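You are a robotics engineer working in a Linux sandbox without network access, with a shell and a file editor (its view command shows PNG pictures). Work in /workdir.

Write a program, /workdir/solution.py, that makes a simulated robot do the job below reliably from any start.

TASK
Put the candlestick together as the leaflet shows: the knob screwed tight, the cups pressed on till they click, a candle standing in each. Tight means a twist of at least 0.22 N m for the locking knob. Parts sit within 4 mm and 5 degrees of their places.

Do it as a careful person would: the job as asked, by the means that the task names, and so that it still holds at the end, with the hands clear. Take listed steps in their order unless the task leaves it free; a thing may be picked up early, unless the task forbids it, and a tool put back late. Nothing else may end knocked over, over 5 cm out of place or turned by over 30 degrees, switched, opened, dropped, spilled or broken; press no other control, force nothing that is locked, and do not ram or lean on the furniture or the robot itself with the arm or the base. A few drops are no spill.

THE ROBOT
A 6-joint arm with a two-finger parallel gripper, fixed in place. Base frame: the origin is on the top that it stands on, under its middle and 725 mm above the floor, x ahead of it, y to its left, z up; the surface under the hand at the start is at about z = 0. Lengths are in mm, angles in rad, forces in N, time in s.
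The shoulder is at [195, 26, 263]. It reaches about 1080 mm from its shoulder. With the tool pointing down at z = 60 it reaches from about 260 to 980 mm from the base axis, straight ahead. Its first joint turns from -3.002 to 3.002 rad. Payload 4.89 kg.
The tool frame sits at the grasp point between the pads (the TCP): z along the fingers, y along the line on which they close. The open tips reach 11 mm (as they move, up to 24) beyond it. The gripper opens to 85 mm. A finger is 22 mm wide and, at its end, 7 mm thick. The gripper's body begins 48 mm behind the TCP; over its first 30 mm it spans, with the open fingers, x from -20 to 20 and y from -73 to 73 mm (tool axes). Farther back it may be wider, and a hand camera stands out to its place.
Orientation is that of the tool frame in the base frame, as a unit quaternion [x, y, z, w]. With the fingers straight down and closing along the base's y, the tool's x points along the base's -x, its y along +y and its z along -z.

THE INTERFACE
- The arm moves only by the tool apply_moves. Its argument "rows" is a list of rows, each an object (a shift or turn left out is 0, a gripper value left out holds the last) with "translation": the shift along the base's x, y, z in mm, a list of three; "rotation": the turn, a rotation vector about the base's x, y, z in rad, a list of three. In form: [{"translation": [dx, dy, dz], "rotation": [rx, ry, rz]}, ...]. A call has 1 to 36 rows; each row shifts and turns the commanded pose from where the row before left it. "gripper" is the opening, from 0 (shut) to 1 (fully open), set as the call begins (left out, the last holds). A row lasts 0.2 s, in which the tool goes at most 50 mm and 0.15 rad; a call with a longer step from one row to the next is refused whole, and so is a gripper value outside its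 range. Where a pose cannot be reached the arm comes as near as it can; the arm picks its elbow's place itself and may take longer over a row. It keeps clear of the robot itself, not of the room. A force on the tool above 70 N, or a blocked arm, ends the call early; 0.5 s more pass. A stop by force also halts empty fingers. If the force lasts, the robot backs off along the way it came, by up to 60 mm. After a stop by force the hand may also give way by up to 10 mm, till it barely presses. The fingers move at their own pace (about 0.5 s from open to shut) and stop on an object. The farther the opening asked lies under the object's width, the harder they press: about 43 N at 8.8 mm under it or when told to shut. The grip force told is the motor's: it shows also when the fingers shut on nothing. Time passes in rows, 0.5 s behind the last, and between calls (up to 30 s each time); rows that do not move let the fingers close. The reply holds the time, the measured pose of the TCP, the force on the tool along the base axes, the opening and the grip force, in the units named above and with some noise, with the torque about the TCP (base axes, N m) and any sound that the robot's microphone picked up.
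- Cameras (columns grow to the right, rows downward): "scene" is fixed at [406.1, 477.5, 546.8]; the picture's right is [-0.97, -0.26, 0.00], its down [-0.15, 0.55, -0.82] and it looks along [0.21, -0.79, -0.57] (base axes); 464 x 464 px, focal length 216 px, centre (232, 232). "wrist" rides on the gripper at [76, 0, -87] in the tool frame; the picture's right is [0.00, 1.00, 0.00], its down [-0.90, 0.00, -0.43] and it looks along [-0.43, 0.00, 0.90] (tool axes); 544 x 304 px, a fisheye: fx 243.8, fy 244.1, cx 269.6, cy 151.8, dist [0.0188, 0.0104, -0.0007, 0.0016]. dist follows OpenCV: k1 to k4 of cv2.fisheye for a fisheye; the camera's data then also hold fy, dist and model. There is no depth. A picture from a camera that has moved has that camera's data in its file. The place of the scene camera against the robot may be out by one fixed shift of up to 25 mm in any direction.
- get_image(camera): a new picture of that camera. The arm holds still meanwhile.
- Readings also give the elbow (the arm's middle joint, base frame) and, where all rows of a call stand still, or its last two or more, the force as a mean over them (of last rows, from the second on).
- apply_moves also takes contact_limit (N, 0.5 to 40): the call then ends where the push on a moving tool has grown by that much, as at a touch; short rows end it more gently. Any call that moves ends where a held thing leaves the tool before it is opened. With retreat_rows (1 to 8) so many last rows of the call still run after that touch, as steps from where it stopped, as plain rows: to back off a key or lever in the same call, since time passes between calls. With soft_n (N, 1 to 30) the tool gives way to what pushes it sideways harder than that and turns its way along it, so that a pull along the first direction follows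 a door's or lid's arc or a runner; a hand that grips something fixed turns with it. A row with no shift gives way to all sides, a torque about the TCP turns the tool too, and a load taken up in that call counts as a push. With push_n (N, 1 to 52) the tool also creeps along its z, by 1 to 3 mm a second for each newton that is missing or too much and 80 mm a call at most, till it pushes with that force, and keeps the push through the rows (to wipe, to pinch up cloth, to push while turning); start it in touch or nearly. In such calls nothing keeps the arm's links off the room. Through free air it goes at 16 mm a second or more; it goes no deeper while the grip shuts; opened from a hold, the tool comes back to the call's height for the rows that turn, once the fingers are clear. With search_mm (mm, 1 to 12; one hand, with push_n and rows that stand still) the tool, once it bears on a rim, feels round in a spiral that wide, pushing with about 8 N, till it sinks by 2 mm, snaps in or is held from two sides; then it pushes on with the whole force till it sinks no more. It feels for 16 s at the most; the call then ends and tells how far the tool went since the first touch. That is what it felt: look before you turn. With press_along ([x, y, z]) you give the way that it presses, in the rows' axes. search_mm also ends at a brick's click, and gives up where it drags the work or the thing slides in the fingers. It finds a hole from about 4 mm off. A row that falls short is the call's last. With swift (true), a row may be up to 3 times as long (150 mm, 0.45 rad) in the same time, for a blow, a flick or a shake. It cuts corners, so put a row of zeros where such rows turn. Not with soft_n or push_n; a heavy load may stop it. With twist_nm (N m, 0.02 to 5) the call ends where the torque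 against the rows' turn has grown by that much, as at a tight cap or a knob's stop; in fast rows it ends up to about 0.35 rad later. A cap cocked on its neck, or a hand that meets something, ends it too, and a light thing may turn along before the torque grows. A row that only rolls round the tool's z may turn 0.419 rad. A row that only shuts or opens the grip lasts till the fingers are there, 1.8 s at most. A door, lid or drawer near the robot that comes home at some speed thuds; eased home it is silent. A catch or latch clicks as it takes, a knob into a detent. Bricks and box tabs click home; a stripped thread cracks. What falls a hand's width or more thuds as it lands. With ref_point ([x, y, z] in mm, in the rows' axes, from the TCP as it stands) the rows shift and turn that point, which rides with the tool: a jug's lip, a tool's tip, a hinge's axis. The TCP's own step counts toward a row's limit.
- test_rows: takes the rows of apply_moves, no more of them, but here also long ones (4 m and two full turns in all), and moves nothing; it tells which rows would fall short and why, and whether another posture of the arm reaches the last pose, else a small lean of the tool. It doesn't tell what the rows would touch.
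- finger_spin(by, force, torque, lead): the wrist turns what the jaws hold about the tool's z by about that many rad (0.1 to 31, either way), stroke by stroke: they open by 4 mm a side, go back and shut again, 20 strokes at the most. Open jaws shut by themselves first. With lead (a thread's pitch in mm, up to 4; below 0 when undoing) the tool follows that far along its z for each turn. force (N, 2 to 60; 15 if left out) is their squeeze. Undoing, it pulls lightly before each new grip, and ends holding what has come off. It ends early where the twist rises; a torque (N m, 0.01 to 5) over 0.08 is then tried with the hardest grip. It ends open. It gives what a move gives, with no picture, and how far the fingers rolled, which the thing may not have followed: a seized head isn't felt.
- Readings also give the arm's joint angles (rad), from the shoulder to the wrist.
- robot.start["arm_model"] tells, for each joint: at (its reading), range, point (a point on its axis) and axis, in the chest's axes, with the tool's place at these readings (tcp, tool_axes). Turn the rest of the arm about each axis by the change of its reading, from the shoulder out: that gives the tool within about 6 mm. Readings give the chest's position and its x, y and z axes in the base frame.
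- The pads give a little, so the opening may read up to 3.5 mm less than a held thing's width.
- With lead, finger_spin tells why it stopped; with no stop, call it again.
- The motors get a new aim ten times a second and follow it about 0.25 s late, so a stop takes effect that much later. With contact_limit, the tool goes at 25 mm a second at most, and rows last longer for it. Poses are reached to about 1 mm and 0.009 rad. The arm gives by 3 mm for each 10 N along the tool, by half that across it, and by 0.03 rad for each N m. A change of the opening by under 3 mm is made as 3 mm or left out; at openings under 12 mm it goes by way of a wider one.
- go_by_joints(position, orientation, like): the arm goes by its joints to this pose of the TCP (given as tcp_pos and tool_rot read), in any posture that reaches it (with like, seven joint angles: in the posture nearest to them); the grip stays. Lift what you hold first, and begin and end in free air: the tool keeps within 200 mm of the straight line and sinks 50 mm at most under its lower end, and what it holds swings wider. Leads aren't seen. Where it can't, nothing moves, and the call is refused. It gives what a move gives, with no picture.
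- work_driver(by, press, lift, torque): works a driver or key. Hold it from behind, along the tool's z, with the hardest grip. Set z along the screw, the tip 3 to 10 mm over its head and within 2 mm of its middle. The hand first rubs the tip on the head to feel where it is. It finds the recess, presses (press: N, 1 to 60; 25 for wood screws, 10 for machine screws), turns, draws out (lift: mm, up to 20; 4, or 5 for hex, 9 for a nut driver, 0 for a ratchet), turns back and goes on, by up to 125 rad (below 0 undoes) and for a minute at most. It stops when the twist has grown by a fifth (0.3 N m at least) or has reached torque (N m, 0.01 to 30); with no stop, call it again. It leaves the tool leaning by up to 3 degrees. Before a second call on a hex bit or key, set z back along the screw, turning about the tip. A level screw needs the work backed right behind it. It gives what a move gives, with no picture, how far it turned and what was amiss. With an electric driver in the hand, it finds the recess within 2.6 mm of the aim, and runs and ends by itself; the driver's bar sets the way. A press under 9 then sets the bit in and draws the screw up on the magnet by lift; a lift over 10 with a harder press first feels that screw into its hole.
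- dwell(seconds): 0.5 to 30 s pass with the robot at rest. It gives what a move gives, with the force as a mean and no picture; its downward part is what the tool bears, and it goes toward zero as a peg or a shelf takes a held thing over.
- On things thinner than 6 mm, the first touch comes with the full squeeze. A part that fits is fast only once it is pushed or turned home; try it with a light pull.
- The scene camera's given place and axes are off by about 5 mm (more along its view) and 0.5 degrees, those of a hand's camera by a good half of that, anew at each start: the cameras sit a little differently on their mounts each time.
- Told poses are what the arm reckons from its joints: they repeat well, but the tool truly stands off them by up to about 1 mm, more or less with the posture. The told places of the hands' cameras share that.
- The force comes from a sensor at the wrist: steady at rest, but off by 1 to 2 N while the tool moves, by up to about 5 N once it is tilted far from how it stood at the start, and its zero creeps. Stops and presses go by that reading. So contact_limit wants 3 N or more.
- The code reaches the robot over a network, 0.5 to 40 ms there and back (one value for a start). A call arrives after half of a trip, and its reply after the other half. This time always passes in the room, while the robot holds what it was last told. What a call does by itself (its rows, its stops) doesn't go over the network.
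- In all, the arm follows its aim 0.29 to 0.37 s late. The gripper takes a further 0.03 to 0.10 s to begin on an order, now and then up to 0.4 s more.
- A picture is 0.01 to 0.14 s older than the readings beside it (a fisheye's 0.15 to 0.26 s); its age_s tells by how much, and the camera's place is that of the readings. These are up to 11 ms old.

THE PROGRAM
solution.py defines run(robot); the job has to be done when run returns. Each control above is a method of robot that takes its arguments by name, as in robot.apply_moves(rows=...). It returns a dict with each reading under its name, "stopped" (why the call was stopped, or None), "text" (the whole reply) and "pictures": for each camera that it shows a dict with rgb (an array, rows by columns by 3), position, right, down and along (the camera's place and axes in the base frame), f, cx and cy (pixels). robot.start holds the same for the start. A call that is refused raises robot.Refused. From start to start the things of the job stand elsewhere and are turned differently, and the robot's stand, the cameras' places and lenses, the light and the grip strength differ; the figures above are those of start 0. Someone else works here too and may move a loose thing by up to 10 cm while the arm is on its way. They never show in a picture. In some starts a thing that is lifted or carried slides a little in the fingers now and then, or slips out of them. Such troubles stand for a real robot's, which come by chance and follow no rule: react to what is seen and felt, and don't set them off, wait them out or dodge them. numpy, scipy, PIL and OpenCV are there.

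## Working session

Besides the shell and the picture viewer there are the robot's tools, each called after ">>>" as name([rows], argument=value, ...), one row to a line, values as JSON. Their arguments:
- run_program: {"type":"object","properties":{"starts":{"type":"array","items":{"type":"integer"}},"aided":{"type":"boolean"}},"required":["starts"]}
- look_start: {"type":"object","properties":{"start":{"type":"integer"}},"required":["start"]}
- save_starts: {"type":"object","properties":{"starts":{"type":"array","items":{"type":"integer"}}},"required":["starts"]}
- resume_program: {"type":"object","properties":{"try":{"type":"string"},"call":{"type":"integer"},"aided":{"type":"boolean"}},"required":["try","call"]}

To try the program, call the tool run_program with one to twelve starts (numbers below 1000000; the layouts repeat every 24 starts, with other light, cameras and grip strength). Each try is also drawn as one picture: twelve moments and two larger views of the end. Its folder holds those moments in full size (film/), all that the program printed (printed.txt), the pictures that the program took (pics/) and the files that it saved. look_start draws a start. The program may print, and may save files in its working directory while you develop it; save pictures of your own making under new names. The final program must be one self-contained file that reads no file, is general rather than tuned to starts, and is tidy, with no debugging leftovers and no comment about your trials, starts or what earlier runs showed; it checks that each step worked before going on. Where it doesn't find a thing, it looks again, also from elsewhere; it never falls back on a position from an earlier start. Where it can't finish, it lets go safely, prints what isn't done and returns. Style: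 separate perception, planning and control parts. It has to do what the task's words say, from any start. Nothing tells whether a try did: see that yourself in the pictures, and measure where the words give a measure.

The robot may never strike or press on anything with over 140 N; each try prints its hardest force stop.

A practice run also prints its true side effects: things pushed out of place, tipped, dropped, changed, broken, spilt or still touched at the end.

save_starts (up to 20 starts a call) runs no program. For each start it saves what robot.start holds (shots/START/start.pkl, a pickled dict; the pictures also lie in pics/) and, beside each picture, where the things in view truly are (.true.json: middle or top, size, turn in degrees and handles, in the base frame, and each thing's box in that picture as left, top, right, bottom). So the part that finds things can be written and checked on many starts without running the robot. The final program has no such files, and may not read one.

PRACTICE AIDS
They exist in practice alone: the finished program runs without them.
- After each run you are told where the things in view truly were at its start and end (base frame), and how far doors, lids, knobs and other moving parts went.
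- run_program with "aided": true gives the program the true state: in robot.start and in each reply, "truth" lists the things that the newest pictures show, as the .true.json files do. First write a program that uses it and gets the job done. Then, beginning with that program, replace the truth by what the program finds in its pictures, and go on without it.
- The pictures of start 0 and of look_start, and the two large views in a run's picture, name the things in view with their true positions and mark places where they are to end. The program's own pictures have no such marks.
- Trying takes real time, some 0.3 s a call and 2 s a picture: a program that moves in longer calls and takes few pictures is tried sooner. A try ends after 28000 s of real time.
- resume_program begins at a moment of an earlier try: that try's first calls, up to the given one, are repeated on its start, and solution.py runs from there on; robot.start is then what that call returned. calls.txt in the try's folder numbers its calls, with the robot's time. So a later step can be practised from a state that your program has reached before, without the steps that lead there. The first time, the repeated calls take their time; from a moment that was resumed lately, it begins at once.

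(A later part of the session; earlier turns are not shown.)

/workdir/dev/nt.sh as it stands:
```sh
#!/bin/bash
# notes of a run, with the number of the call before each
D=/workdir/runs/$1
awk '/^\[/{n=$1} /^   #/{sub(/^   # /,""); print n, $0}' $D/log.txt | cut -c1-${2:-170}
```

```bash
cd /workdir; ls; ls runs | tail -20; dev/nt.sh 032_start340 200 | tail -60
```

```text
bak
dev
pics
runs
shots
solution.py
src
start0
view
030_start293
030_start297
030_start300
030_start303
031_start287
031_start293
031_start303
031_start305
031_start308
031_start311
031_start314
031_start319
032_start335
032_start336
032_start337
032_start340
032_start346
032_start349
032_start352
032_start359
[158] no way 22 True
[159] no way 23 True
[160] no way 24 True
[161] no way 25 True
[162] no way 26 True
[163] no way 27 True
[164] no way 28 True
[165] no way 29 True
[166] no way 30 True
[167] no way 31 True
[168] no way 32 True
[169] no way 33 True
[170] no way 34 True
[171] no way 35 True
[172] no way 36 True
[173] no way 37 True
[174] no way 38 True
[175] no way 39 True
[175] SETBACK there is no free way for the arm
[176] no way 0 True
[177] no way 1 True
[178] no way 2 True
[179] no way 3 True
[180] no way 4 True
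[181] no way 5 True
[182] no way 6 True
[183] no way 7 True
[184] no way 8 True
[185] no way 9 True
[186] no way 10 True
[187] no way 11 True
[188] no way 12 True
[189] no way 13 True
[190] no way 14 True
[191] no way 15 True
[192] no way 16 True
[193] no way 17 True
[194] no way 18 True
[195] no way 19 True
[196] no way 20 True
[197] no way 21 True
[198] no way 22 True
[199] no way 23 True
[200] no way 24 True
[201] no way 25 True
[202] no way 26 True
[203] no way 27 True
[204] no way 28 True
[205] no way 29 True
[206] no way 30 True
[207] no way 31 True
[208] no way 32 True
[209] no way 33 True
[210] no way 34 True
[211] no way 35 True
[212] no way 36 True
[213] no way 37 True
[214] no way 38 True
[215] no way 39 True
[215] SETBACK there is no free way for the arm
```

```bash
cd /workdir; wc -l src/*; cat src/g_kin.py; cat src/c_world.py
```

```text
   105 src/a_geometry.py
   276 src/b_shapes.py
   195 src/c_world.py
   263 src/d_camera.py
   109 src/e_chart.py
   183 src/f_recognise.py
    70 src/g_kin.py
   335 src/h_plan.py
   155 src/i_hand.py
   245 src/j_scout.py
   357 src/k_job.py
  2293 total
# ======================================================================================
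# Planning: the arm's reach and its ways through the air
# ======================================================================================

SHOULDER = np.array([60.0, 0.0, 263.0])
UPPER_ARM, FOREARM, WRIST_LINK, TOOL_LENGTH = 425.0, 392.0, 100.0, 242.0
WRIST_SIDE, WRIST_WIDTH = 134.0, 127.0      # tool and forearm lie in two planes beside the first axis
ROLL_LIMIT = 3.0
ELBOW_FACES, ELBOW_RADIUS = (209.0, -50.0), 58.0      # how far to the left of the first axis the elbow ends
SWING_LIMIT = -1.86         # beyond this the forearm meets the robot's mast
TOOL_DOWN = np.diag([-1.0, 1.0, -1.0])


class Posture:
    """How the arm stands for each of the given tool poses."""

    def __init__(self, poses):
        axis = poses[..., :3, 2]
        self.wrist = poses[..., :3, 3] - TOOL_LENGTH * axis
        self.swing = self.swing_for(self.wrist)
        ahead = np.stack([np.cos(self.swing), np.sin(self.swing), 0 * self.swing], axis=-1)
        left = np.cross(UP, ahead)
        link = unit(np.cross(axis, left))
        self.pitch = np.arctan2(-link[..., 2], (link * ahead).sum(-1))
        self.bank = np.arcsin(np.clip((axis * left).sum(-1), -1, 1))
        self.roll = np.arctan2((poses[..., :3, 1] * link).sum(-1), -(poses[..., :3, 0] * link).sum(-1))
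        middle = self.wrist - WRIST_LINK * link
        self.housings = np.stack([self.wrist, middle, middle - WRIST_WIDTH * left], axis=-2)
        forward, rise = ((middle - SHOULDER) * ahead).sum(-1), middle[..., 2] - SHOULDER[2]
        self.span = np.hypot(forward, rise)
        cosine = (UPPER_ARM ** 2 + self.span ** 2 - FOREARM ** 2) / (2 * UPPER_ARM * self.span)
        self.rearing = -UPPER_ARM * np.cos(np.arctan2(rise, forward) + np.arccos(np.clip(cosine, -1, 1)))
        hindmost = SHOULDER - np.maximum(self.rearing + ELBOW_RADIUS, 0)[..., None] * ahead
        self.elbow = np.array([hindmost + side * left for side in ELBOW_FACES])
        self.radius = np.linalg.norm((self.wrist - SHOULDER)[..., :2], axis=-1)

    @staticmethod
    def swing_for(wrist):
        offset = wrist - SHOULDER
        radius = np.maximum(np.hypot(offset[..., 0], offset[..., 1]), WRIST_SIDE)
        return np.arctan2(offset[..., 1], offset[..., 0]) - np.arcsin(WRIST_SIDE / radius)


def reachable(world, poses, spare=0.0):
    """Which tool poses the arm can take with its elbow over the table, and with some mm to spare."""
    posture = Posture(np.asarray(poses))
    return ((posture.span < UPPER_ARM + FOREARM - 6) & (posture.span > 135) & (posture.radius > WRIST_SIDE + 40)
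            & (np.abs(posture.roll) < ROLL_LIMIT) & (np.abs(posture.bank) < 1.15)
            & (posture.swing > SWING_LIMIT + spare / 150) & (world.beyond.distance(posture.elbow).min(0) > spare))


def glide(start, goal, bulge, step=48.0):
    """Tool poses, a row apart, on a line that bends round the robot, by a bulge more than it must."""
    ends = Posture(np.array([start, goal]))
    share = np.linspace(0, 1, 200)[:, None]
    wrist = (1 - share) * ends.wrist[0] + share * ends.wrist[1]
    outward = (wrist - SHOULDER) * [1, 1, 0]
    lack = np.minimum((1 - share) * ends.radius[0] + share * ends.radius[1], 430) - np.linalg.norm(outward, axis=1, keepdims=True)
    wrist += unit(outward) * (np.maximum(lack, 0) + bulge * np.sin(np.pi * share))
    angles = np.c_[ends.pitch, ends.bank, -ends.roll]
    rotations = (Rotation.from_rotvec(Posture.swing_for(wrist)[:, None] * UP)
                 * Rotation.from_euler('YXZ', (1 - share) * angles[0] + share * angles[1]))
    axes = rotations.as_matrix() @ TOOL_DOWN
    places = wrist + TOOL_LENGTH * axes[:, :, 2]
    effort = np.r_[0, np.cumsum(np.maximum(np.linalg.norm(np.diff(places, axis=0), axis=1) / step,
                                           (rotations[1:] * rotations[:-1].inv()).magnitude() / 0.14))]
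    marks = np.linspace(0, effort[-1], int(effort[-1] * 1.06) + 2)[1:-1]
    return [frame(axes[k], places[k]) for k in np.searchsorted(effort, marks)] + [goal]


# ======================================================================================
# The kit, and what is believed about the table
# ======================================================================================

SPARE = 18.0          # how much wider than a part the fingers open


@dataclass(eq=False)
class Grip:
    pose: np.ndarray      # the tool in the part's frame
    width: float
    cost: float
    family: tuple         # shared by grips that differ only by a turn about a round part's axis


def grips(x, height, width, depths, pitches, spins=None, cost=0.0, centred=False):
    """Grips round an upright line through x, with the pads above a height or centred on it.

    The tips pass the line by one of the depths, of which the first is the best.
    """
    found = []
    for (rank, depth), pitch in product(enumerate(depths), pitches):
        rise = 0.0 if centred else depth * np.cos(deg(pitch)) + PAD_HALF * abs(np.sin(deg(pitch)))
        for spin in range(0, 360, 15) if spins is None else spins:
            rotation = pointing_down(deg(spin), deg(pitch))
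            pose = frame(rotation, (x, 0, height + rise) + (depth - tip_reach(width)) * rotation[:, 2])
            found.append(Grip(pose, width, cost + 8 * rank ** 2 + 0.4 * abs(pitch) + 6 * bool(pitch),
                              (x, depth, pitch, spins and spin, width)))
    return found


def corner_grips(x, height, width, cost):
    """Grips across an upright of an arm that lies flat: a corner of each pad reaches down beside it."""
    found = []
    for spin, side, pitch in product((90, 270), (1, -1), (45, 50, 55, 60, 65)):
        rotation = pointing_down(deg(spin), side * deg(pitch))
        corner = rotation @ (-side * PAD_HALF, 0, tip_reach(width))
        pose = frame(rotation, (x, 3.6 * np.sign(rotation[1, 2]), height) - corner)
        found.append(Grip(pose, width, cost + 0.5 * abs(pitch - 55), (x, side * pitch, spin)))
    return found


def flat_grips(x, height, slant, width, cost):
    """Grips from above across a limb of an arm that lies flat; the jaws close at a slant to the arm's length."""
    found, across = [], turn(deg(slant) * EY) @ EX
    for side, face, pitch, depth in product((1, -1), (1, -1), (0, 15, -15, 30, -30), (3.4, 0.0)):
        jaws, down = side * across, face * EY
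        rotation = turn(deg(pitch) * across) @ np.c_[np.cross(jaws, down), jaws, down]
        back = tip_reach(width) + (PAD_HALF * abs(np.sin(deg(pitch))) - depth) / np.cos(deg(pitch))
        found.append(Grip(frame(rotation, (x, 0, height) - back * rotation[:, 2]), width,
                          cost + abs(pitch) + 10 * (3.4 - depth), (x, slant, side, face, pitch, depth)))
    return found


def clear_of(shape, choice):
    """Those grips in which the fingers pass the part when open, and meet it only with their pads when shut."""
    def gap(grip, opening):
        balls = hand_balls(round(opening))
        return (shape.distance(carry(grip.pose, balls[:, :3])) - balls[:, 3]).min()

    return [grip for grip in choice if gap(grip, grip.width + SPARE) > 1.8 and gap(grip, grip.width) > -3]


@dataclass(eq=False, repr=False)
class Kind:
    name: str
    shape: Shape
    grips: list
    rests: tuple          # the tilts in which it can lie on the table
    holder: Shape         # the rack that it comes in ...
    raised: float         # ... and the height of its underside there
    carrier: 'Kind'       # what it is mounted on; None for the foot
    seats: list           # its places, each in the frame of its carrier
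    entry: float          # how far above its seat it first meets the carrier
    slack: float          # how far above its seat it may stop when it has entered
    hover: float          # how far above its seat both can be seen well
    most_lean: float      # how far the hand may lean in mounting it


PITCHES = range(-80, 81, 10)
STEEP = [side * pitch for side in (1, -1) for pitch in range(60, 141, 10)]      # for a part that is on its side or head
ARMS = Kind('arm', ARM,
            [grip for x, spin in product((45, 55, 66), (0, 180))
             for grip in grips(x, 70.5, 10.0, (20,), range(-40, 41, 10), (spin,), 0.6 * (x - 45) + spin / 15)]
            + grips(28, 81.5, 35.0, (5, 2), range(-50, 51, 10), (90, 270))
            + corner_grips(27, 96, 33.0, 60) + corner_grips(109.5, 98, 21.0, 70)
            + clear_of(ARM, flat_grips(70, 68.75, 90, 21.5, 30) + flat_grips(99.3, 74.6, 38, 22.0, 90)
                       + flat_grips(108.3, 92, 14, 21.0, 80) + flat_grips(27, 92, 0, 33.0, 80)),
            (deg(90), deg(-90)), ARM_RACK, 12.0, None, [upright(0, 0, 0, k * np.pi / 2) for k in range(4)],
            entry=44, slack=4.5, hover=66, most_lean=deg(32))
KNOBS = Kind('knob', KNOB, grips(0, 13.5, 32.3, (11, 6, 2), PITCHES) + grips(0, 2.0, 46.0, (9,), STEEP, cost=60, centred=True),
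             (deg(103), deg(180)), None, 0.0, None, [upright(0, 0, ARM_TOP)],
             entry=14, slack=11, hover=45, most_lean=deg(6))
CUPS = Kind('cup', CUP, grips(0, 17.4, 26.9, (10, 5, 2), PITCHES) + grips(0, 15.0, 39.0, (9,), STEEP, cost=60, centred=True),
            (deg(50), deg(107), deg(180)), CUP_RACK, 14.0, ARMS, [upright(PEG_RADIUS, 0, ARM_TOP + 0.5)] * 4,
            entry=15, slack=4.5, hover=52, most_lean=deg(23))
CANDLES = Kind('candle', CANDLE,
               grips(0, 42.5, 19.8, (20, 8, 0), PITCHES) + grips(0, 35.0, 19.8, (15, 0), STEEP, cost=90, centred=True),
               (deg(90),), CANDLE_RACK, 6.0, CUPS, [upright(0, 0, CUP_FLOOR)] * 4,
               entry=21, slack=5, hover=55, most_lean=deg(62))
KINDS = ARMS, KNOBS, CUPS, CANDLES      # in the leaflet's order


def resting(shape, place, yaw=0.0, tilt=0.0, height=0.0, spin=0.0):
    """The pose of a shape that is rolled by tilt, has its middle over a place and its underside at a height."""
    rotation = turn(yaw * UP) @ turn(tilt * EX) @ turn(spin * UP)
    middle = rotation @ shape.middle
    return frame(rotation, (place[0] - middle[0], place[1] - middle[1], height - shape.underside(frame(rotation))))


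@dataclass(eq=False)
class Part:
    kind: Kind
    pose: np.ndarray
    sure: bool = True     # False while only its rough place is known

    @property
    def solid(self):
        return self.kind.shape, self.pose

    @property
    def middle(self):
        return carry(self.pose, self.kind.shape.middle)


class World:
    """Where the fixtures, the foot, the loose parts and the mounted parts are believed to be."""

    def __init__(self):
        self.fixtures = {}      # shape: pose
        self.holders = {}       # shape: pose
        self.foot = None
        self.loose = []
        self.mounted = {}       # (kind, index): pose in the foot's frame
        self.chart = None       # the last view of the whole table
        self.table_seen = False
        self.beyond = Beyond(list(product((-135, 265), (-201, 201))))       # where a wall may stand

    def widen_table(self, places):
        """Take these places (x, y) as part of the table; at first, only the ground under the robot is."""
        self.beyond, self.table_seen = Beyond(np.vstack([self.beyond.outline.corners, places])), True

    def placed(self, kind, index):
        """The solid of a mounted part, or of the foot."""
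        return (FOOT, self.foot) if kind is None else (kind.shape, self.foot @ self.mounted[kind, index])

    def seat(self, kind, index):
        return straightened(self.placed(kind.carrier, index)[1] @ kind.seats[index])

    def move_foot(self, pose):
        """Put the foot at this pose, and all that is mounted right on its seat."""
        self.foot = pose
        for place in self.mounted:
            self.mounted[place] = inverse(pose) @ self.seat(*place)

    def free_seats(self, kind):
        return [index for index in range(len(kind.seats)) if (kind, index) not in self.mounted]

    def due(self):
        """The kind of part that is to be mounted next."""
        return next((kind for kind in KINDS if self.free_seats(kind)), None)

    def loose_parts(self, kind):
        return [part for part in self.loose if part.kind is kind]

    def forget(self, *parts):
        self.loose = [part for part in self.loose if part not in parts]

    def surroundings(self):
        return STAND + list(self.fixtures.items())

    def candlestick(self, left_out=()):
        """The solids of the foot and of what is mounted, but for a (kind, index) place."""
        places = [] if self.foot is None else [(None, 0), *self.mounted]
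        return [self.placed(*place) for place in places if place != left_out]

    def top(self):
        """The height of the candlestick as it is by now."""
        return max((carry(pose, shape.corners)[:, 2].max() for shape, pose in self.candlestick()), default=STUD_TOP)

    def solids(self, *left_out):
        """All that is known, but for some loose parts."""
        return (self.surroundings() + list(self.holders.items()) + self.candlestick()
                + [part.solid for part in self.loose if part not in left_out])

    def obstacles(self, *left_out):
        """All that the arm has to keep clear of, but for some loose parts."""
        return self.solids(*left_out) + [(self.beyond, np.eye(4))] * self.table_seen

    def neighbours(self, part, reach):
        """The other loose parts within reach of this one, nearest first."""
        near = [other for other in self.loose if other is not part and norm(other.middle - part.middle) < reach]
        return sorted(near, key=lambda other: norm(other.middle - part.middle))
```

```bash
cd /workdir; dev/nt.sh 032_start340 220 | grep -v "no way [1-9]" | tail -40; cat src/h_plan.py
```

```text
[75] no way 0 True
[75] SETBACK there is no free way for the arm
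[78] no way 0 True
[78] SETBACK there is no free way for the arm
[81] no way 0 True
[81] SETBACK there is no free way for the arm
[82] no way 0 True
[82] SETBACK there is no free way for the arm
[83] no way 0 True
[83] SETBACK there is no free way for the arm
[84] no way 0 True
[84] SETBACK there is no free way for the arm
[85] no way 0 True
[85] SETBACK there is no free way for the arm
[86] no way 0 True
[86] SETBACK there is no free way for the arm
[87] no way 0 True
[87] SETBACK there is no free way for the arm
[88] no way 0 True
[88] SETBACK there is no free way for the arm
[89] no way 0 True
[89] SETBACK there is no free way for the arm
[90] no way 0 True
[90] SETBACK there is no free way for the arm
[91] no way 0 True
[91] SETBACK there is no free way for the arm
[92] no way 0 True
[92] SETBACK there is no free way for the arm
[93] no way 0 True
[93] SETBACK there is no free way for the arm
[94] no way 0 True
[94] SETBACK there is no free way for the arm
[95] no way 0 True
[95] SETBACK there is no free way for the arm
[96] no way 0 True
[135] SETBACK there is no free way for the arm
[136] no way 0 True
[175] SETBACK there is no free way for the arm
[176] no way 0 True
[215] SETBACK there is no free way for the arm
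# ======================================================================================
# Planning: room for the hand, routes, viewpoints, grips and placings
# ======================================================================================

STANDOFF = 70.0       # how far behind a grip the hand stops to look
SHOVE = 60.0          # how far a part that cannot be gripped is shoved ...
RUN_UP = 16.0         # ... and from how far behind it the fingers start
HEADROOM = 105.0      # nothing that stands loose on the table is higher
EASE = 6.0            # how far the arm keeps from its limits where it has the choice


def part_balls(shape, pose):
    points = carry(pose, shape.filling(7))
    return np.c_[points, np.full(len(points), 3.5)]


def clearance(poses, balls, solids, floor=0.0):
    """For each tool pose: the least gap, up to 40, from the balls and the wrist to the solids and a floor."""
    poses = np.asarray(poses).reshape(-1, 4, 4)
    centres = np.einsum('nij,bj->nbi', poses[:, :3, :3], balls[:, :3]) + poses[:, None, :3, 3]
    centres = np.concatenate([centres, Posture(poses).housings], axis=1)
    radii = np.broadcast_to(np.r_[balls[:, 3], [68.0] * 3], centres.shape[:2])
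    gaps = np.minimum(centres[..., 2] - radii - floor, 40.0)
    for shape, pose in solids:
        near = np.linalg.norm(centres - carry(pose, shape.middle), axis=-1) < shape.reach + radii + 40
        gaps[near] = np.minimum(gaps[near], shape.distance(carry(inverse(pose), centres[near])) - radii[near])
    return gaps.min(axis=1)


def backed(poses, back, lift=0.0):
    """Tool poses drawn back along their own axis and lifted."""
    poses = np.array(poses)
    poses[..., :3, 3] += lift * UP - back * poses[..., :3, 2]
    return poses


def working_room(poses, width, lift, solids):
    """For each pose: the least gap as the open hand comes or goes along its axis, and as the shut one rises."""
    stations = ([(width + SPARE, back, 0) for back in np.linspace(0, STANDOFF, 6)]
                + [(width, 0, share * lift) for share in (0, 0.5, 1)])
    gaps = np.full(len(poses), np.inf)
    for opening, back, rise in stations:
        free = gaps > 0
        gaps[free] = np.minimum(gaps[free], clearance(backed(poses[free], back, rise), hand_balls(round(opening)), solids))
    return gaps


def line(*corners, step=12.0):
    """Closely spaced poses on the straight lines through the given ones."""
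    poses = [corners[0]]
    for start, goal in zip(corners, corners[1:]):
        shift, vector = goal[:3, 3] - start[:3, 3], turn_vector(goal[:3, :3] @ start[:3, :3].T)
        count = int(max(norm(shift), 150 * norm(vector)) / step) + 1
        poses += [shifted(turned(start, vector * k / count), shift * k / count) for k in range(1, count + 1)]
    return poses


def within_reach(world, pose):
    """The pose, moved towards the middle of the arm's range as far as need be."""
    outward = unit((pose[:3, 3] - SHOULDER) * [1, 1, 0])
    inward = outward * np.sign(500 - norm((pose[:3, 3] - SHOULDER)[:2]))
    steps = sorted(product(range(0, 400, 10), range(0, 300, 20)), key=norm)
    options = np.array([shifted(pose, radial * inward + sideways * np.cross(UP, outward)) for radial, sideways in steps])
    return options[reachable(world, options, EASE).argmax()]


def climb(world, pose, lift):
    """Poses that rise from this one by so much, straight up for as long as the arm can."""
    if lift <= 0:
        return [pose]
    straight = np.array([shifted(pose, rise * UP) for rise in np.r_[np.arange(0, lift, 10), lift]])
    possible = reachable(world, straight)
    if possible.all():
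        return [pose, straight[-1]]
    return [pose, straight[max(possible.argmin() - 1, 0)], within_reach(world, straight[-1])]


def plan_route(world, start, goal, balls):
    """Tool poses that lead to the goal: up, across above everything, and down; None if there is no way."""
    def room(poses, floor=0.0):
        return clearance(poses, balls, world.obstacles(), floor).min()

    def way_up(pose, height):
        back = -pose[:3, 2]
        for dodge in [0 * back, 50 * back, 110 * back] + [30 * level(k * np.pi / 3) for k in range(6)]:
            drawn = shifted(pose, dodge)
            lowest = (carry(drawn, balls[:, :3])[:, 2] - balls[:, 3]).min()
            poses = [pose] * int(dodge.any()) + climb(world, drawn, height - lowest)
            if (not dodge.any() or reachable(world, drawn)) and room(line(*poses)) > least:
                return poses
        return None

    at_ends = room([start, goal]) - 0.5
    least = min(2.0, at_ends)
    direct = line(start, goal)
    if len(direct) < 7 and room(direct) > least:
        return [goal]
    options = []
    for height in (135, 170, 210, 250, 300, 360):
        up, down = way_up(start, height), way_up(goal, height)
        glides = (glide(up[-1], down[-1], bulge) for bulge in (0, 40, 90) if up and down)
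        across = next((poses for poses in glides if reachable(world, poses).all()), None)
        if across:
            options.append((room(up[-1:] + across, HEADROOM), up[1:] + across + down[-2::-1] * (len(down) > 1)))
            if options[-1][0] > 25:
                break
    gap, route = max(options, key=lambda option: option[0], default=(-np.inf, None))
    return route if gap > min(8.0, at_ends) else None


def viewpoint(target, heading, lean, distance):
    """The tool pose that has the target in the middle of the picture."""
    camera = frame(pointing_down(heading, lean)) @ CAMERA_MOUNT
    return frame(pointing_down(heading, lean), target - distance * camera[:3, 2] - camera[:3, 3])


def plan_viewpoints(world, target, heading, lean, distance, balls, floor):
    """Free viewpoints with a clear sight of the target, those nearest to the wished one first."""
    solids = world.obstacles()
    changes = sorted(product(np.arange(-3, 3.1, 0.4) + 0.2, (0, -0.25, 0.25, -0.5, 0.5), (0, 40, 90, 160)),
                     key=lambda change: abs(change[0]) + 2.5 * abs(change[1]) + change[2] / 100)
    poses = np.array([viewpoint(target, heading + a, lean + b, distance + c) for a, b, c in changes])
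    poses = poses[reachable(world, poses, EASE)]
    poses = poses[(clearance(poses, balls, solids) > 26) & (clearance(poses, balls, [], floor) > 10)]
    blocking = [(shape, pose) for shape, pose in solids if shape.distance(carry(inverse(pose), target[None]))[0] > 12]
    eyes = (poses @ CAMERA_MOUNT)[:, None, :3, 3]
    rays = eyes + np.linspace(0, 0.92, 30)[:, None] * (target - eyes)
    blocked = np.any([shape.distance(carry(inverse(pose), rays)).min(axis=1) < 2 for shape, pose in blocking], axis=0)
    return list(poses[np.argsort(blocked, kind='stable')])


def strain(poses, here):
    """A cost for nearing the arm's limits, and for rolling the wrist far from where it is."""
    posture = Posture(poses)
    return (2 * np.abs(posture.roll - Posture(here).roll) + 12 * ramp(np.abs(posture.roll), 2.6, ROLL_LIMIT)
            + 12 * ramp(posture.span, 770, 811) + 12 * ramp(posture.radius, 260, 175)
            + 12 * ramp(posture.rearing, 40, 190) + 12 * ramp(posture.swing, SWING_LIMIT + 0.1, SWING_LIMIT))


def crowding(gaps):
    return np.where(gaps < 0.8, np.inf, 25 * ramp(gaps, 2.2, 0.8) + 10 * ramp(gaps, 12, 0))


@dataclass
class Placing:
    cost: float
    tool: np.ndarray      # the tool as it lets go
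    hover: float          # from how far above it comes down
    index: int = None     # the seat, or None on the table

    @property
    def way(self):
        return [backed(self.tool, 0, self.hover), self.tool, backed(self.tool, STANDOFF)]


def rank_placings(world, targets, extra, held, width, hover, here, indices):
    """Placings that bring the held part to the target poses, best first."""
    poses = np.array(targets) @ inverse(held)
    stations = [poses, backed(poses, 0, hover), backed(poses, STANDOFF)]
    usable = np.flatnonzero(reachable(world, stations).all(0) & (poses[:, 2, 2] < -0.3))
    poses = poses[usable]
    gaps = working_room(poses, width, hover, world.obstacles())
    costs = np.asarray(extra)[usable] + crowding(gaps) + strain(poses, here)
    return [Placing(costs[k], poses[k], hover, indices[usable[k]]) for k in np.argsort(costs) if np.isfinite(costs[k])]


def plan_mounts(world, kind, held, width, here, taken=None):
    """Ways to bring a part, held at this pose in the tool's frame, to a free seat."""
    if kind is not world.due() or angle_between(held[:3, 2], -UP) > kind.most_lean:
        return []
    spins = [0.0] if kind.shape.period else np.arange(0, 6.28, deg(15))
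    indices, targets = zip(*[(index, world.seat(kind, index) @ upright(0, 0, 0, spin))
                             for index in world.free_seats(kind) for spin in spins])
    tools = np.array(targets) @ inverse(held)
    extra = np.zeros(len(targets))
    for part in world.loose:      # a seat over a part that is still to be fetched is better filled late
        if part.kind is kind and part is not taken and not kind.shape.period:
            extra += 40 * ramp(np.linalg.norm((np.array(targets)[:, :3, 3] - part.middle)[:, :2], axis=1), 130, 50)
    if kind is CUPS:      # the camera should see the arm from its side
        askew = [wrap(bearing(-tool[:3, 0]) - bearing(world.seat(kind, k)[:3, 0])) for k, tool in zip(indices, tools)]
        extra += 14 * np.abs(np.abs(askew) - deg(60))
    if kind is KNOBS:     # the wrist should have room for a first turn
        extra += 30 * ramp(Posture(tools).roll, -0.5, 0.5)
    return rank_placings(world, targets, extra, held, width, kind.hover, here, indices)


def free_places(world, count=6):
    """Places among the things on the table where it is bare and in easy reach."""
    chart = world.chart
    bare = cv2.blur(chart.layer('table', 0), (15, 15))[::6, ::6]
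    places = np.stack([chart.X[::6, ::6], chart.Y[::6, ::6], np.full(bare.shape, 8.0)], axis=-1)[bare > 0.3]
    tools = np.array([frame(pointing_down(yaw), place + 60 * UP) for place, yaw in zip(places, Posture.swing_for(places))])
    tools = tools.reshape(-1, 4, 4)
    handy = (reachable(world, tools, EASE) & (Posture(tools).swing > SWING_LIMIT + 0.15)
             & (clearance(tools, hand_balls(50), world.surroundings()) > 15))
    gaps = np.min([shape.distance(carry(inverse(pose), places)) for shape, pose in world.solids()], axis=0)
    from_foot, from_shoulder = (np.linalg.norm((places - point)[:, :2], axis=1) for point in (world.foot[:3, 3], SHOULDER))
    merits = (np.minimum(gaps, 130) + 100 * bare[bare > 0.3] - 2 * np.maximum(220 - from_foot, 0)
              - np.maximum(230 - world.beyond.distance(places), 0)
              - 0.5 * np.maximum(from_foot - 300, 0) - 0.5 * np.maximum(np.abs(from_shoulder - 540) - 100, 0))
    chosen = []
    for k in np.argsort(-merits):
        if len(chosen) < count and handy[k] and gaps[k] > 60 and all(norm(places[k] - other) > 70 for other in chosen):
            chosen.append(places[k])
    return chosen


def plan_put_downs(world, kind, held, width, here, places, former_tilt):
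    """Ways to put a held part on the table: standing, lying with its top to the robot, or just as it hangs."""
    jaws, targets, extra = bearing(held[1, :3]), [], []
    for (rank, place), tilt, yaw in product(enumerate(places), (0.0, *kind.rests), np.arange(0, 6.28, deg(30))):
        lying = 50 + 20 * abs(tilt) + 150 * (abs(tilt) > former_tilt - deg(20)) if tilt else 0.0
        for spin in (-jaws, np.pi - jaws) if tilt and not kind.shape.period else (0.0,):
            targets.append(resting(kind.shape, place, yaw, tilt, spin=spin))
            extra.append(3 * rank + lying + 10 * targets[-1][:2, 2] @ unit((place - SHOULDER)[:2]))
    for place, yaw in product(places, np.arange(0, 6.28, deg(60))):
        hanging = frame(pointing_down(yaw), place) @ held
        targets.append(shifted(hanging, -kind.shape.underside(hanging) * UP))
        extra.append(400.0)
    return rank_placings(world, targets, extra, held, width, 50.0, here, [None] * len(targets)) if targets else []


@dataclass
class Pick:
    cost: float
    grip: Grip
    tool: np.ndarray      # the tool as it grips
    lift: float           # how far the part has to rise before it is free

    @property
    def way(self):
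        return [backed(self.tool, STANDOFF), self.tool, backed(self.tool, 0, self.lift), backed(self.tool, 40, self.lift)]


def plan_picks(world, part, here, ignored=()):
    """Ways to grip a loose part from which it can be mounted, or else put down better; best first."""
    kind, solids = part.kind, world.obstacles(part, *ignored)
    underside = kind.shape.underside(part.pose)
    lift = max(32.0, kind.entry + 6) if underside > 45 else 32.0 if underside > 3 else 8.0
    picks = []
    for width in {grip.width for grip in kind.grips}:
        choice = [grip for grip in kind.grips if grip.width == width]
        poses = part.pose @ np.array([grip.pose for grip in choice])
        usable = np.flatnonzero(reachable(world, [poses, backed(poses, STANDOFF), backed(poses, 40, lift)]).all(0)
                                & (poses[:, 2, 2] < -0.45) & (np.abs(poses[:, 2, 1]) < 0.5))
        poses = poses[usable]
        gaps = np.minimum(working_room(poses, width, lift, solids),
                          clearance(backed(poses, 40, lift), hand_balls(round(width)), solids))
        costs = crowding(gaps) + strain(poses, here) + 40 * np.abs(poses[:, 2, 1])
        picks += [Pick(cost + choice[k].cost, choice[k], pose, lift)
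                  for k, pose, cost in zip(usable, poses, costs) if np.isfinite(cost)]
    places, onward, best = None, {}, np.inf
    for pick in sorted(picks, key=lambda pick: pick.cost):
        grip = pick.grip
        if grip.family not in onward and pick.cost < best + 30:
            held = inverse(grip.pose)
            placings, detour = plan_mounts(world, kind, held, grip.width, pick.tool, part), 0.0
            if not placings:
                places = places or free_places(world)
                placings = plan_put_downs(world, kind, held, grip.width, pick.tool, places, tilt_of(part.pose))
                detour = 60.0
            onward[grip.family] = detour + placings[0].cost if placings else np.inf
        pick.cost += onward.get(grip.family, np.inf)
        best = min(best, pick.cost)
    return sorted((pick for pick in picks if np.isfinite(pick.cost)), key=lambda pick: pick.cost)


def promising_first(world, kind, held, placings):
    """The placings on the table, led by one after which the part can be gripped to advantage."""
    tried = []
    for placing in placings:
        part = Part(kind, placing.tool @ held)
        if len(tried) < 14 and not any(alike(part.pose, pose, 30) for pose in tried):
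            tried.append(part.pose)
            picks = plan_picks(world, part, placing.tool)
            if picks and picks[0].cost < (60 if tilt_of(part.pose) < 0.1 else 200):
                return [placing] + placings
    return placings


def shoving_ways(world, part, ahead):
    """Ways (above, behind, through, up) for the shut fingers to shove a part along, and the room on each."""
    body, balls, solids = carry(part.pose, part.kind.shape.filling(4)), hand_balls(0), world.obstacles(part)
    hands = np.array([frame(pointing_down(deg(heading), lean))
                      for heading, lean in product(range(0, 360, 30), (0, 0.3, -0.3, 0.6, -0.6, 0.9, -0.9))])
    hands = backed(hands, tip_reach(0))
    hands[:, 2, 3] -= [(carry(pose, balls[:, :3])[:, 2] - balls[:, 3]).min() for pose in hands]
    body = body[np.abs((body - part.middle) @ np.cross(UP, ahead)) < 14]
    ways = [np.zeros((0, 4, 4, 4))]
    for height in np.arange(part.kind.shape.underside(part.pose) + 4, body[:, 2].max(initial=0) - 2, 12)[:3]:
        rear = ((body[body[:, 2] > height] - part.middle) @ ahead).min() - 10
        behind, through = backed(hands, 0, height), backed(hands, 0, height)
        behind[:, :2, 3] += (part.middle + (rear - RUN_UP) * ahead)[:2]
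        through[:, :2, 3] += (part.middle + (rear + SHOVE) * ahead)[:2]
        ways.append(np.stack([backed(behind, STANDOFF), behind, through, backed(through, STANDOFF)], axis=1))
    ways = np.concatenate(ways)
    ways = ways[reachable(world, ways).all(axis=1)]
    room = np.full(len(ways), np.inf)
    for leg, share in product(range(3), np.linspace(0, 1, 5)):
        poses = (1 - share) * ways[room > 0, leg] + share * ways[room > 0, leg + 1]
        room[room > 0] = np.minimum(room[room > 0], clearance(poses, balls, solids + [part.solid] * (leg == 0)))
    return ways, room


def plan_shoves(world, part, here):
    """Ways to shove a part out into the open, best first."""
    solids, places = world.obstacles(part), free_places(world)
    body, found, costs = carry(part.pose, part.kind.shape.filling(4)), [], []
    for ahead in map(level, deg(np.arange(0, 360, 20))):
        gaps = [min(shape.distance(carry(inverse(pose), body + distance * ahead)).min() for shape, pose in solids)
                for distance in np.linspace(0, SHOVE, 6)]
        if min(gaps) < min(gaps[0], 0) - 1.5 or not places:
            continue
        ways, room = shoving_ways(world, part, ahead)
        if room.max(initial=0) < 1:
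            continue
        moved = Part(part.kind, shifted(part.pose, SHOVE * ahead))
        before, after = (min(norm(p.middle - place) for place in places) for p in (part, moved))
        gain = before - after + 150 * bool(plan_picks(world, moved, here, [part]))
        if gain > 0:
            behind = ways[:, 1]
            found += list(ways)
            costs += list(crowding(room) + strain(behind, here) + 20 * behind[:, 2, 2] + behind[:, 2, 3] - 0.6 * gain)
    return [list(found[k]) for k in np.argsort(costs) if np.isfinite(costs[k])]


def aligned(tool, held, target, round_part):
    """The tool pose nearest to this one that puts the held part at the target."""
    if not round_part:
        return target @ inverse(held)
    part = tool @ held
    part = turned(part, unit(np.cross(part[:3, 2], target[:3, 2])) * angle_between(part[:3, 2], target[:3, 2]))
    return frame(part[:3, :3], target[:3, 3]) @ inverse(held)
```

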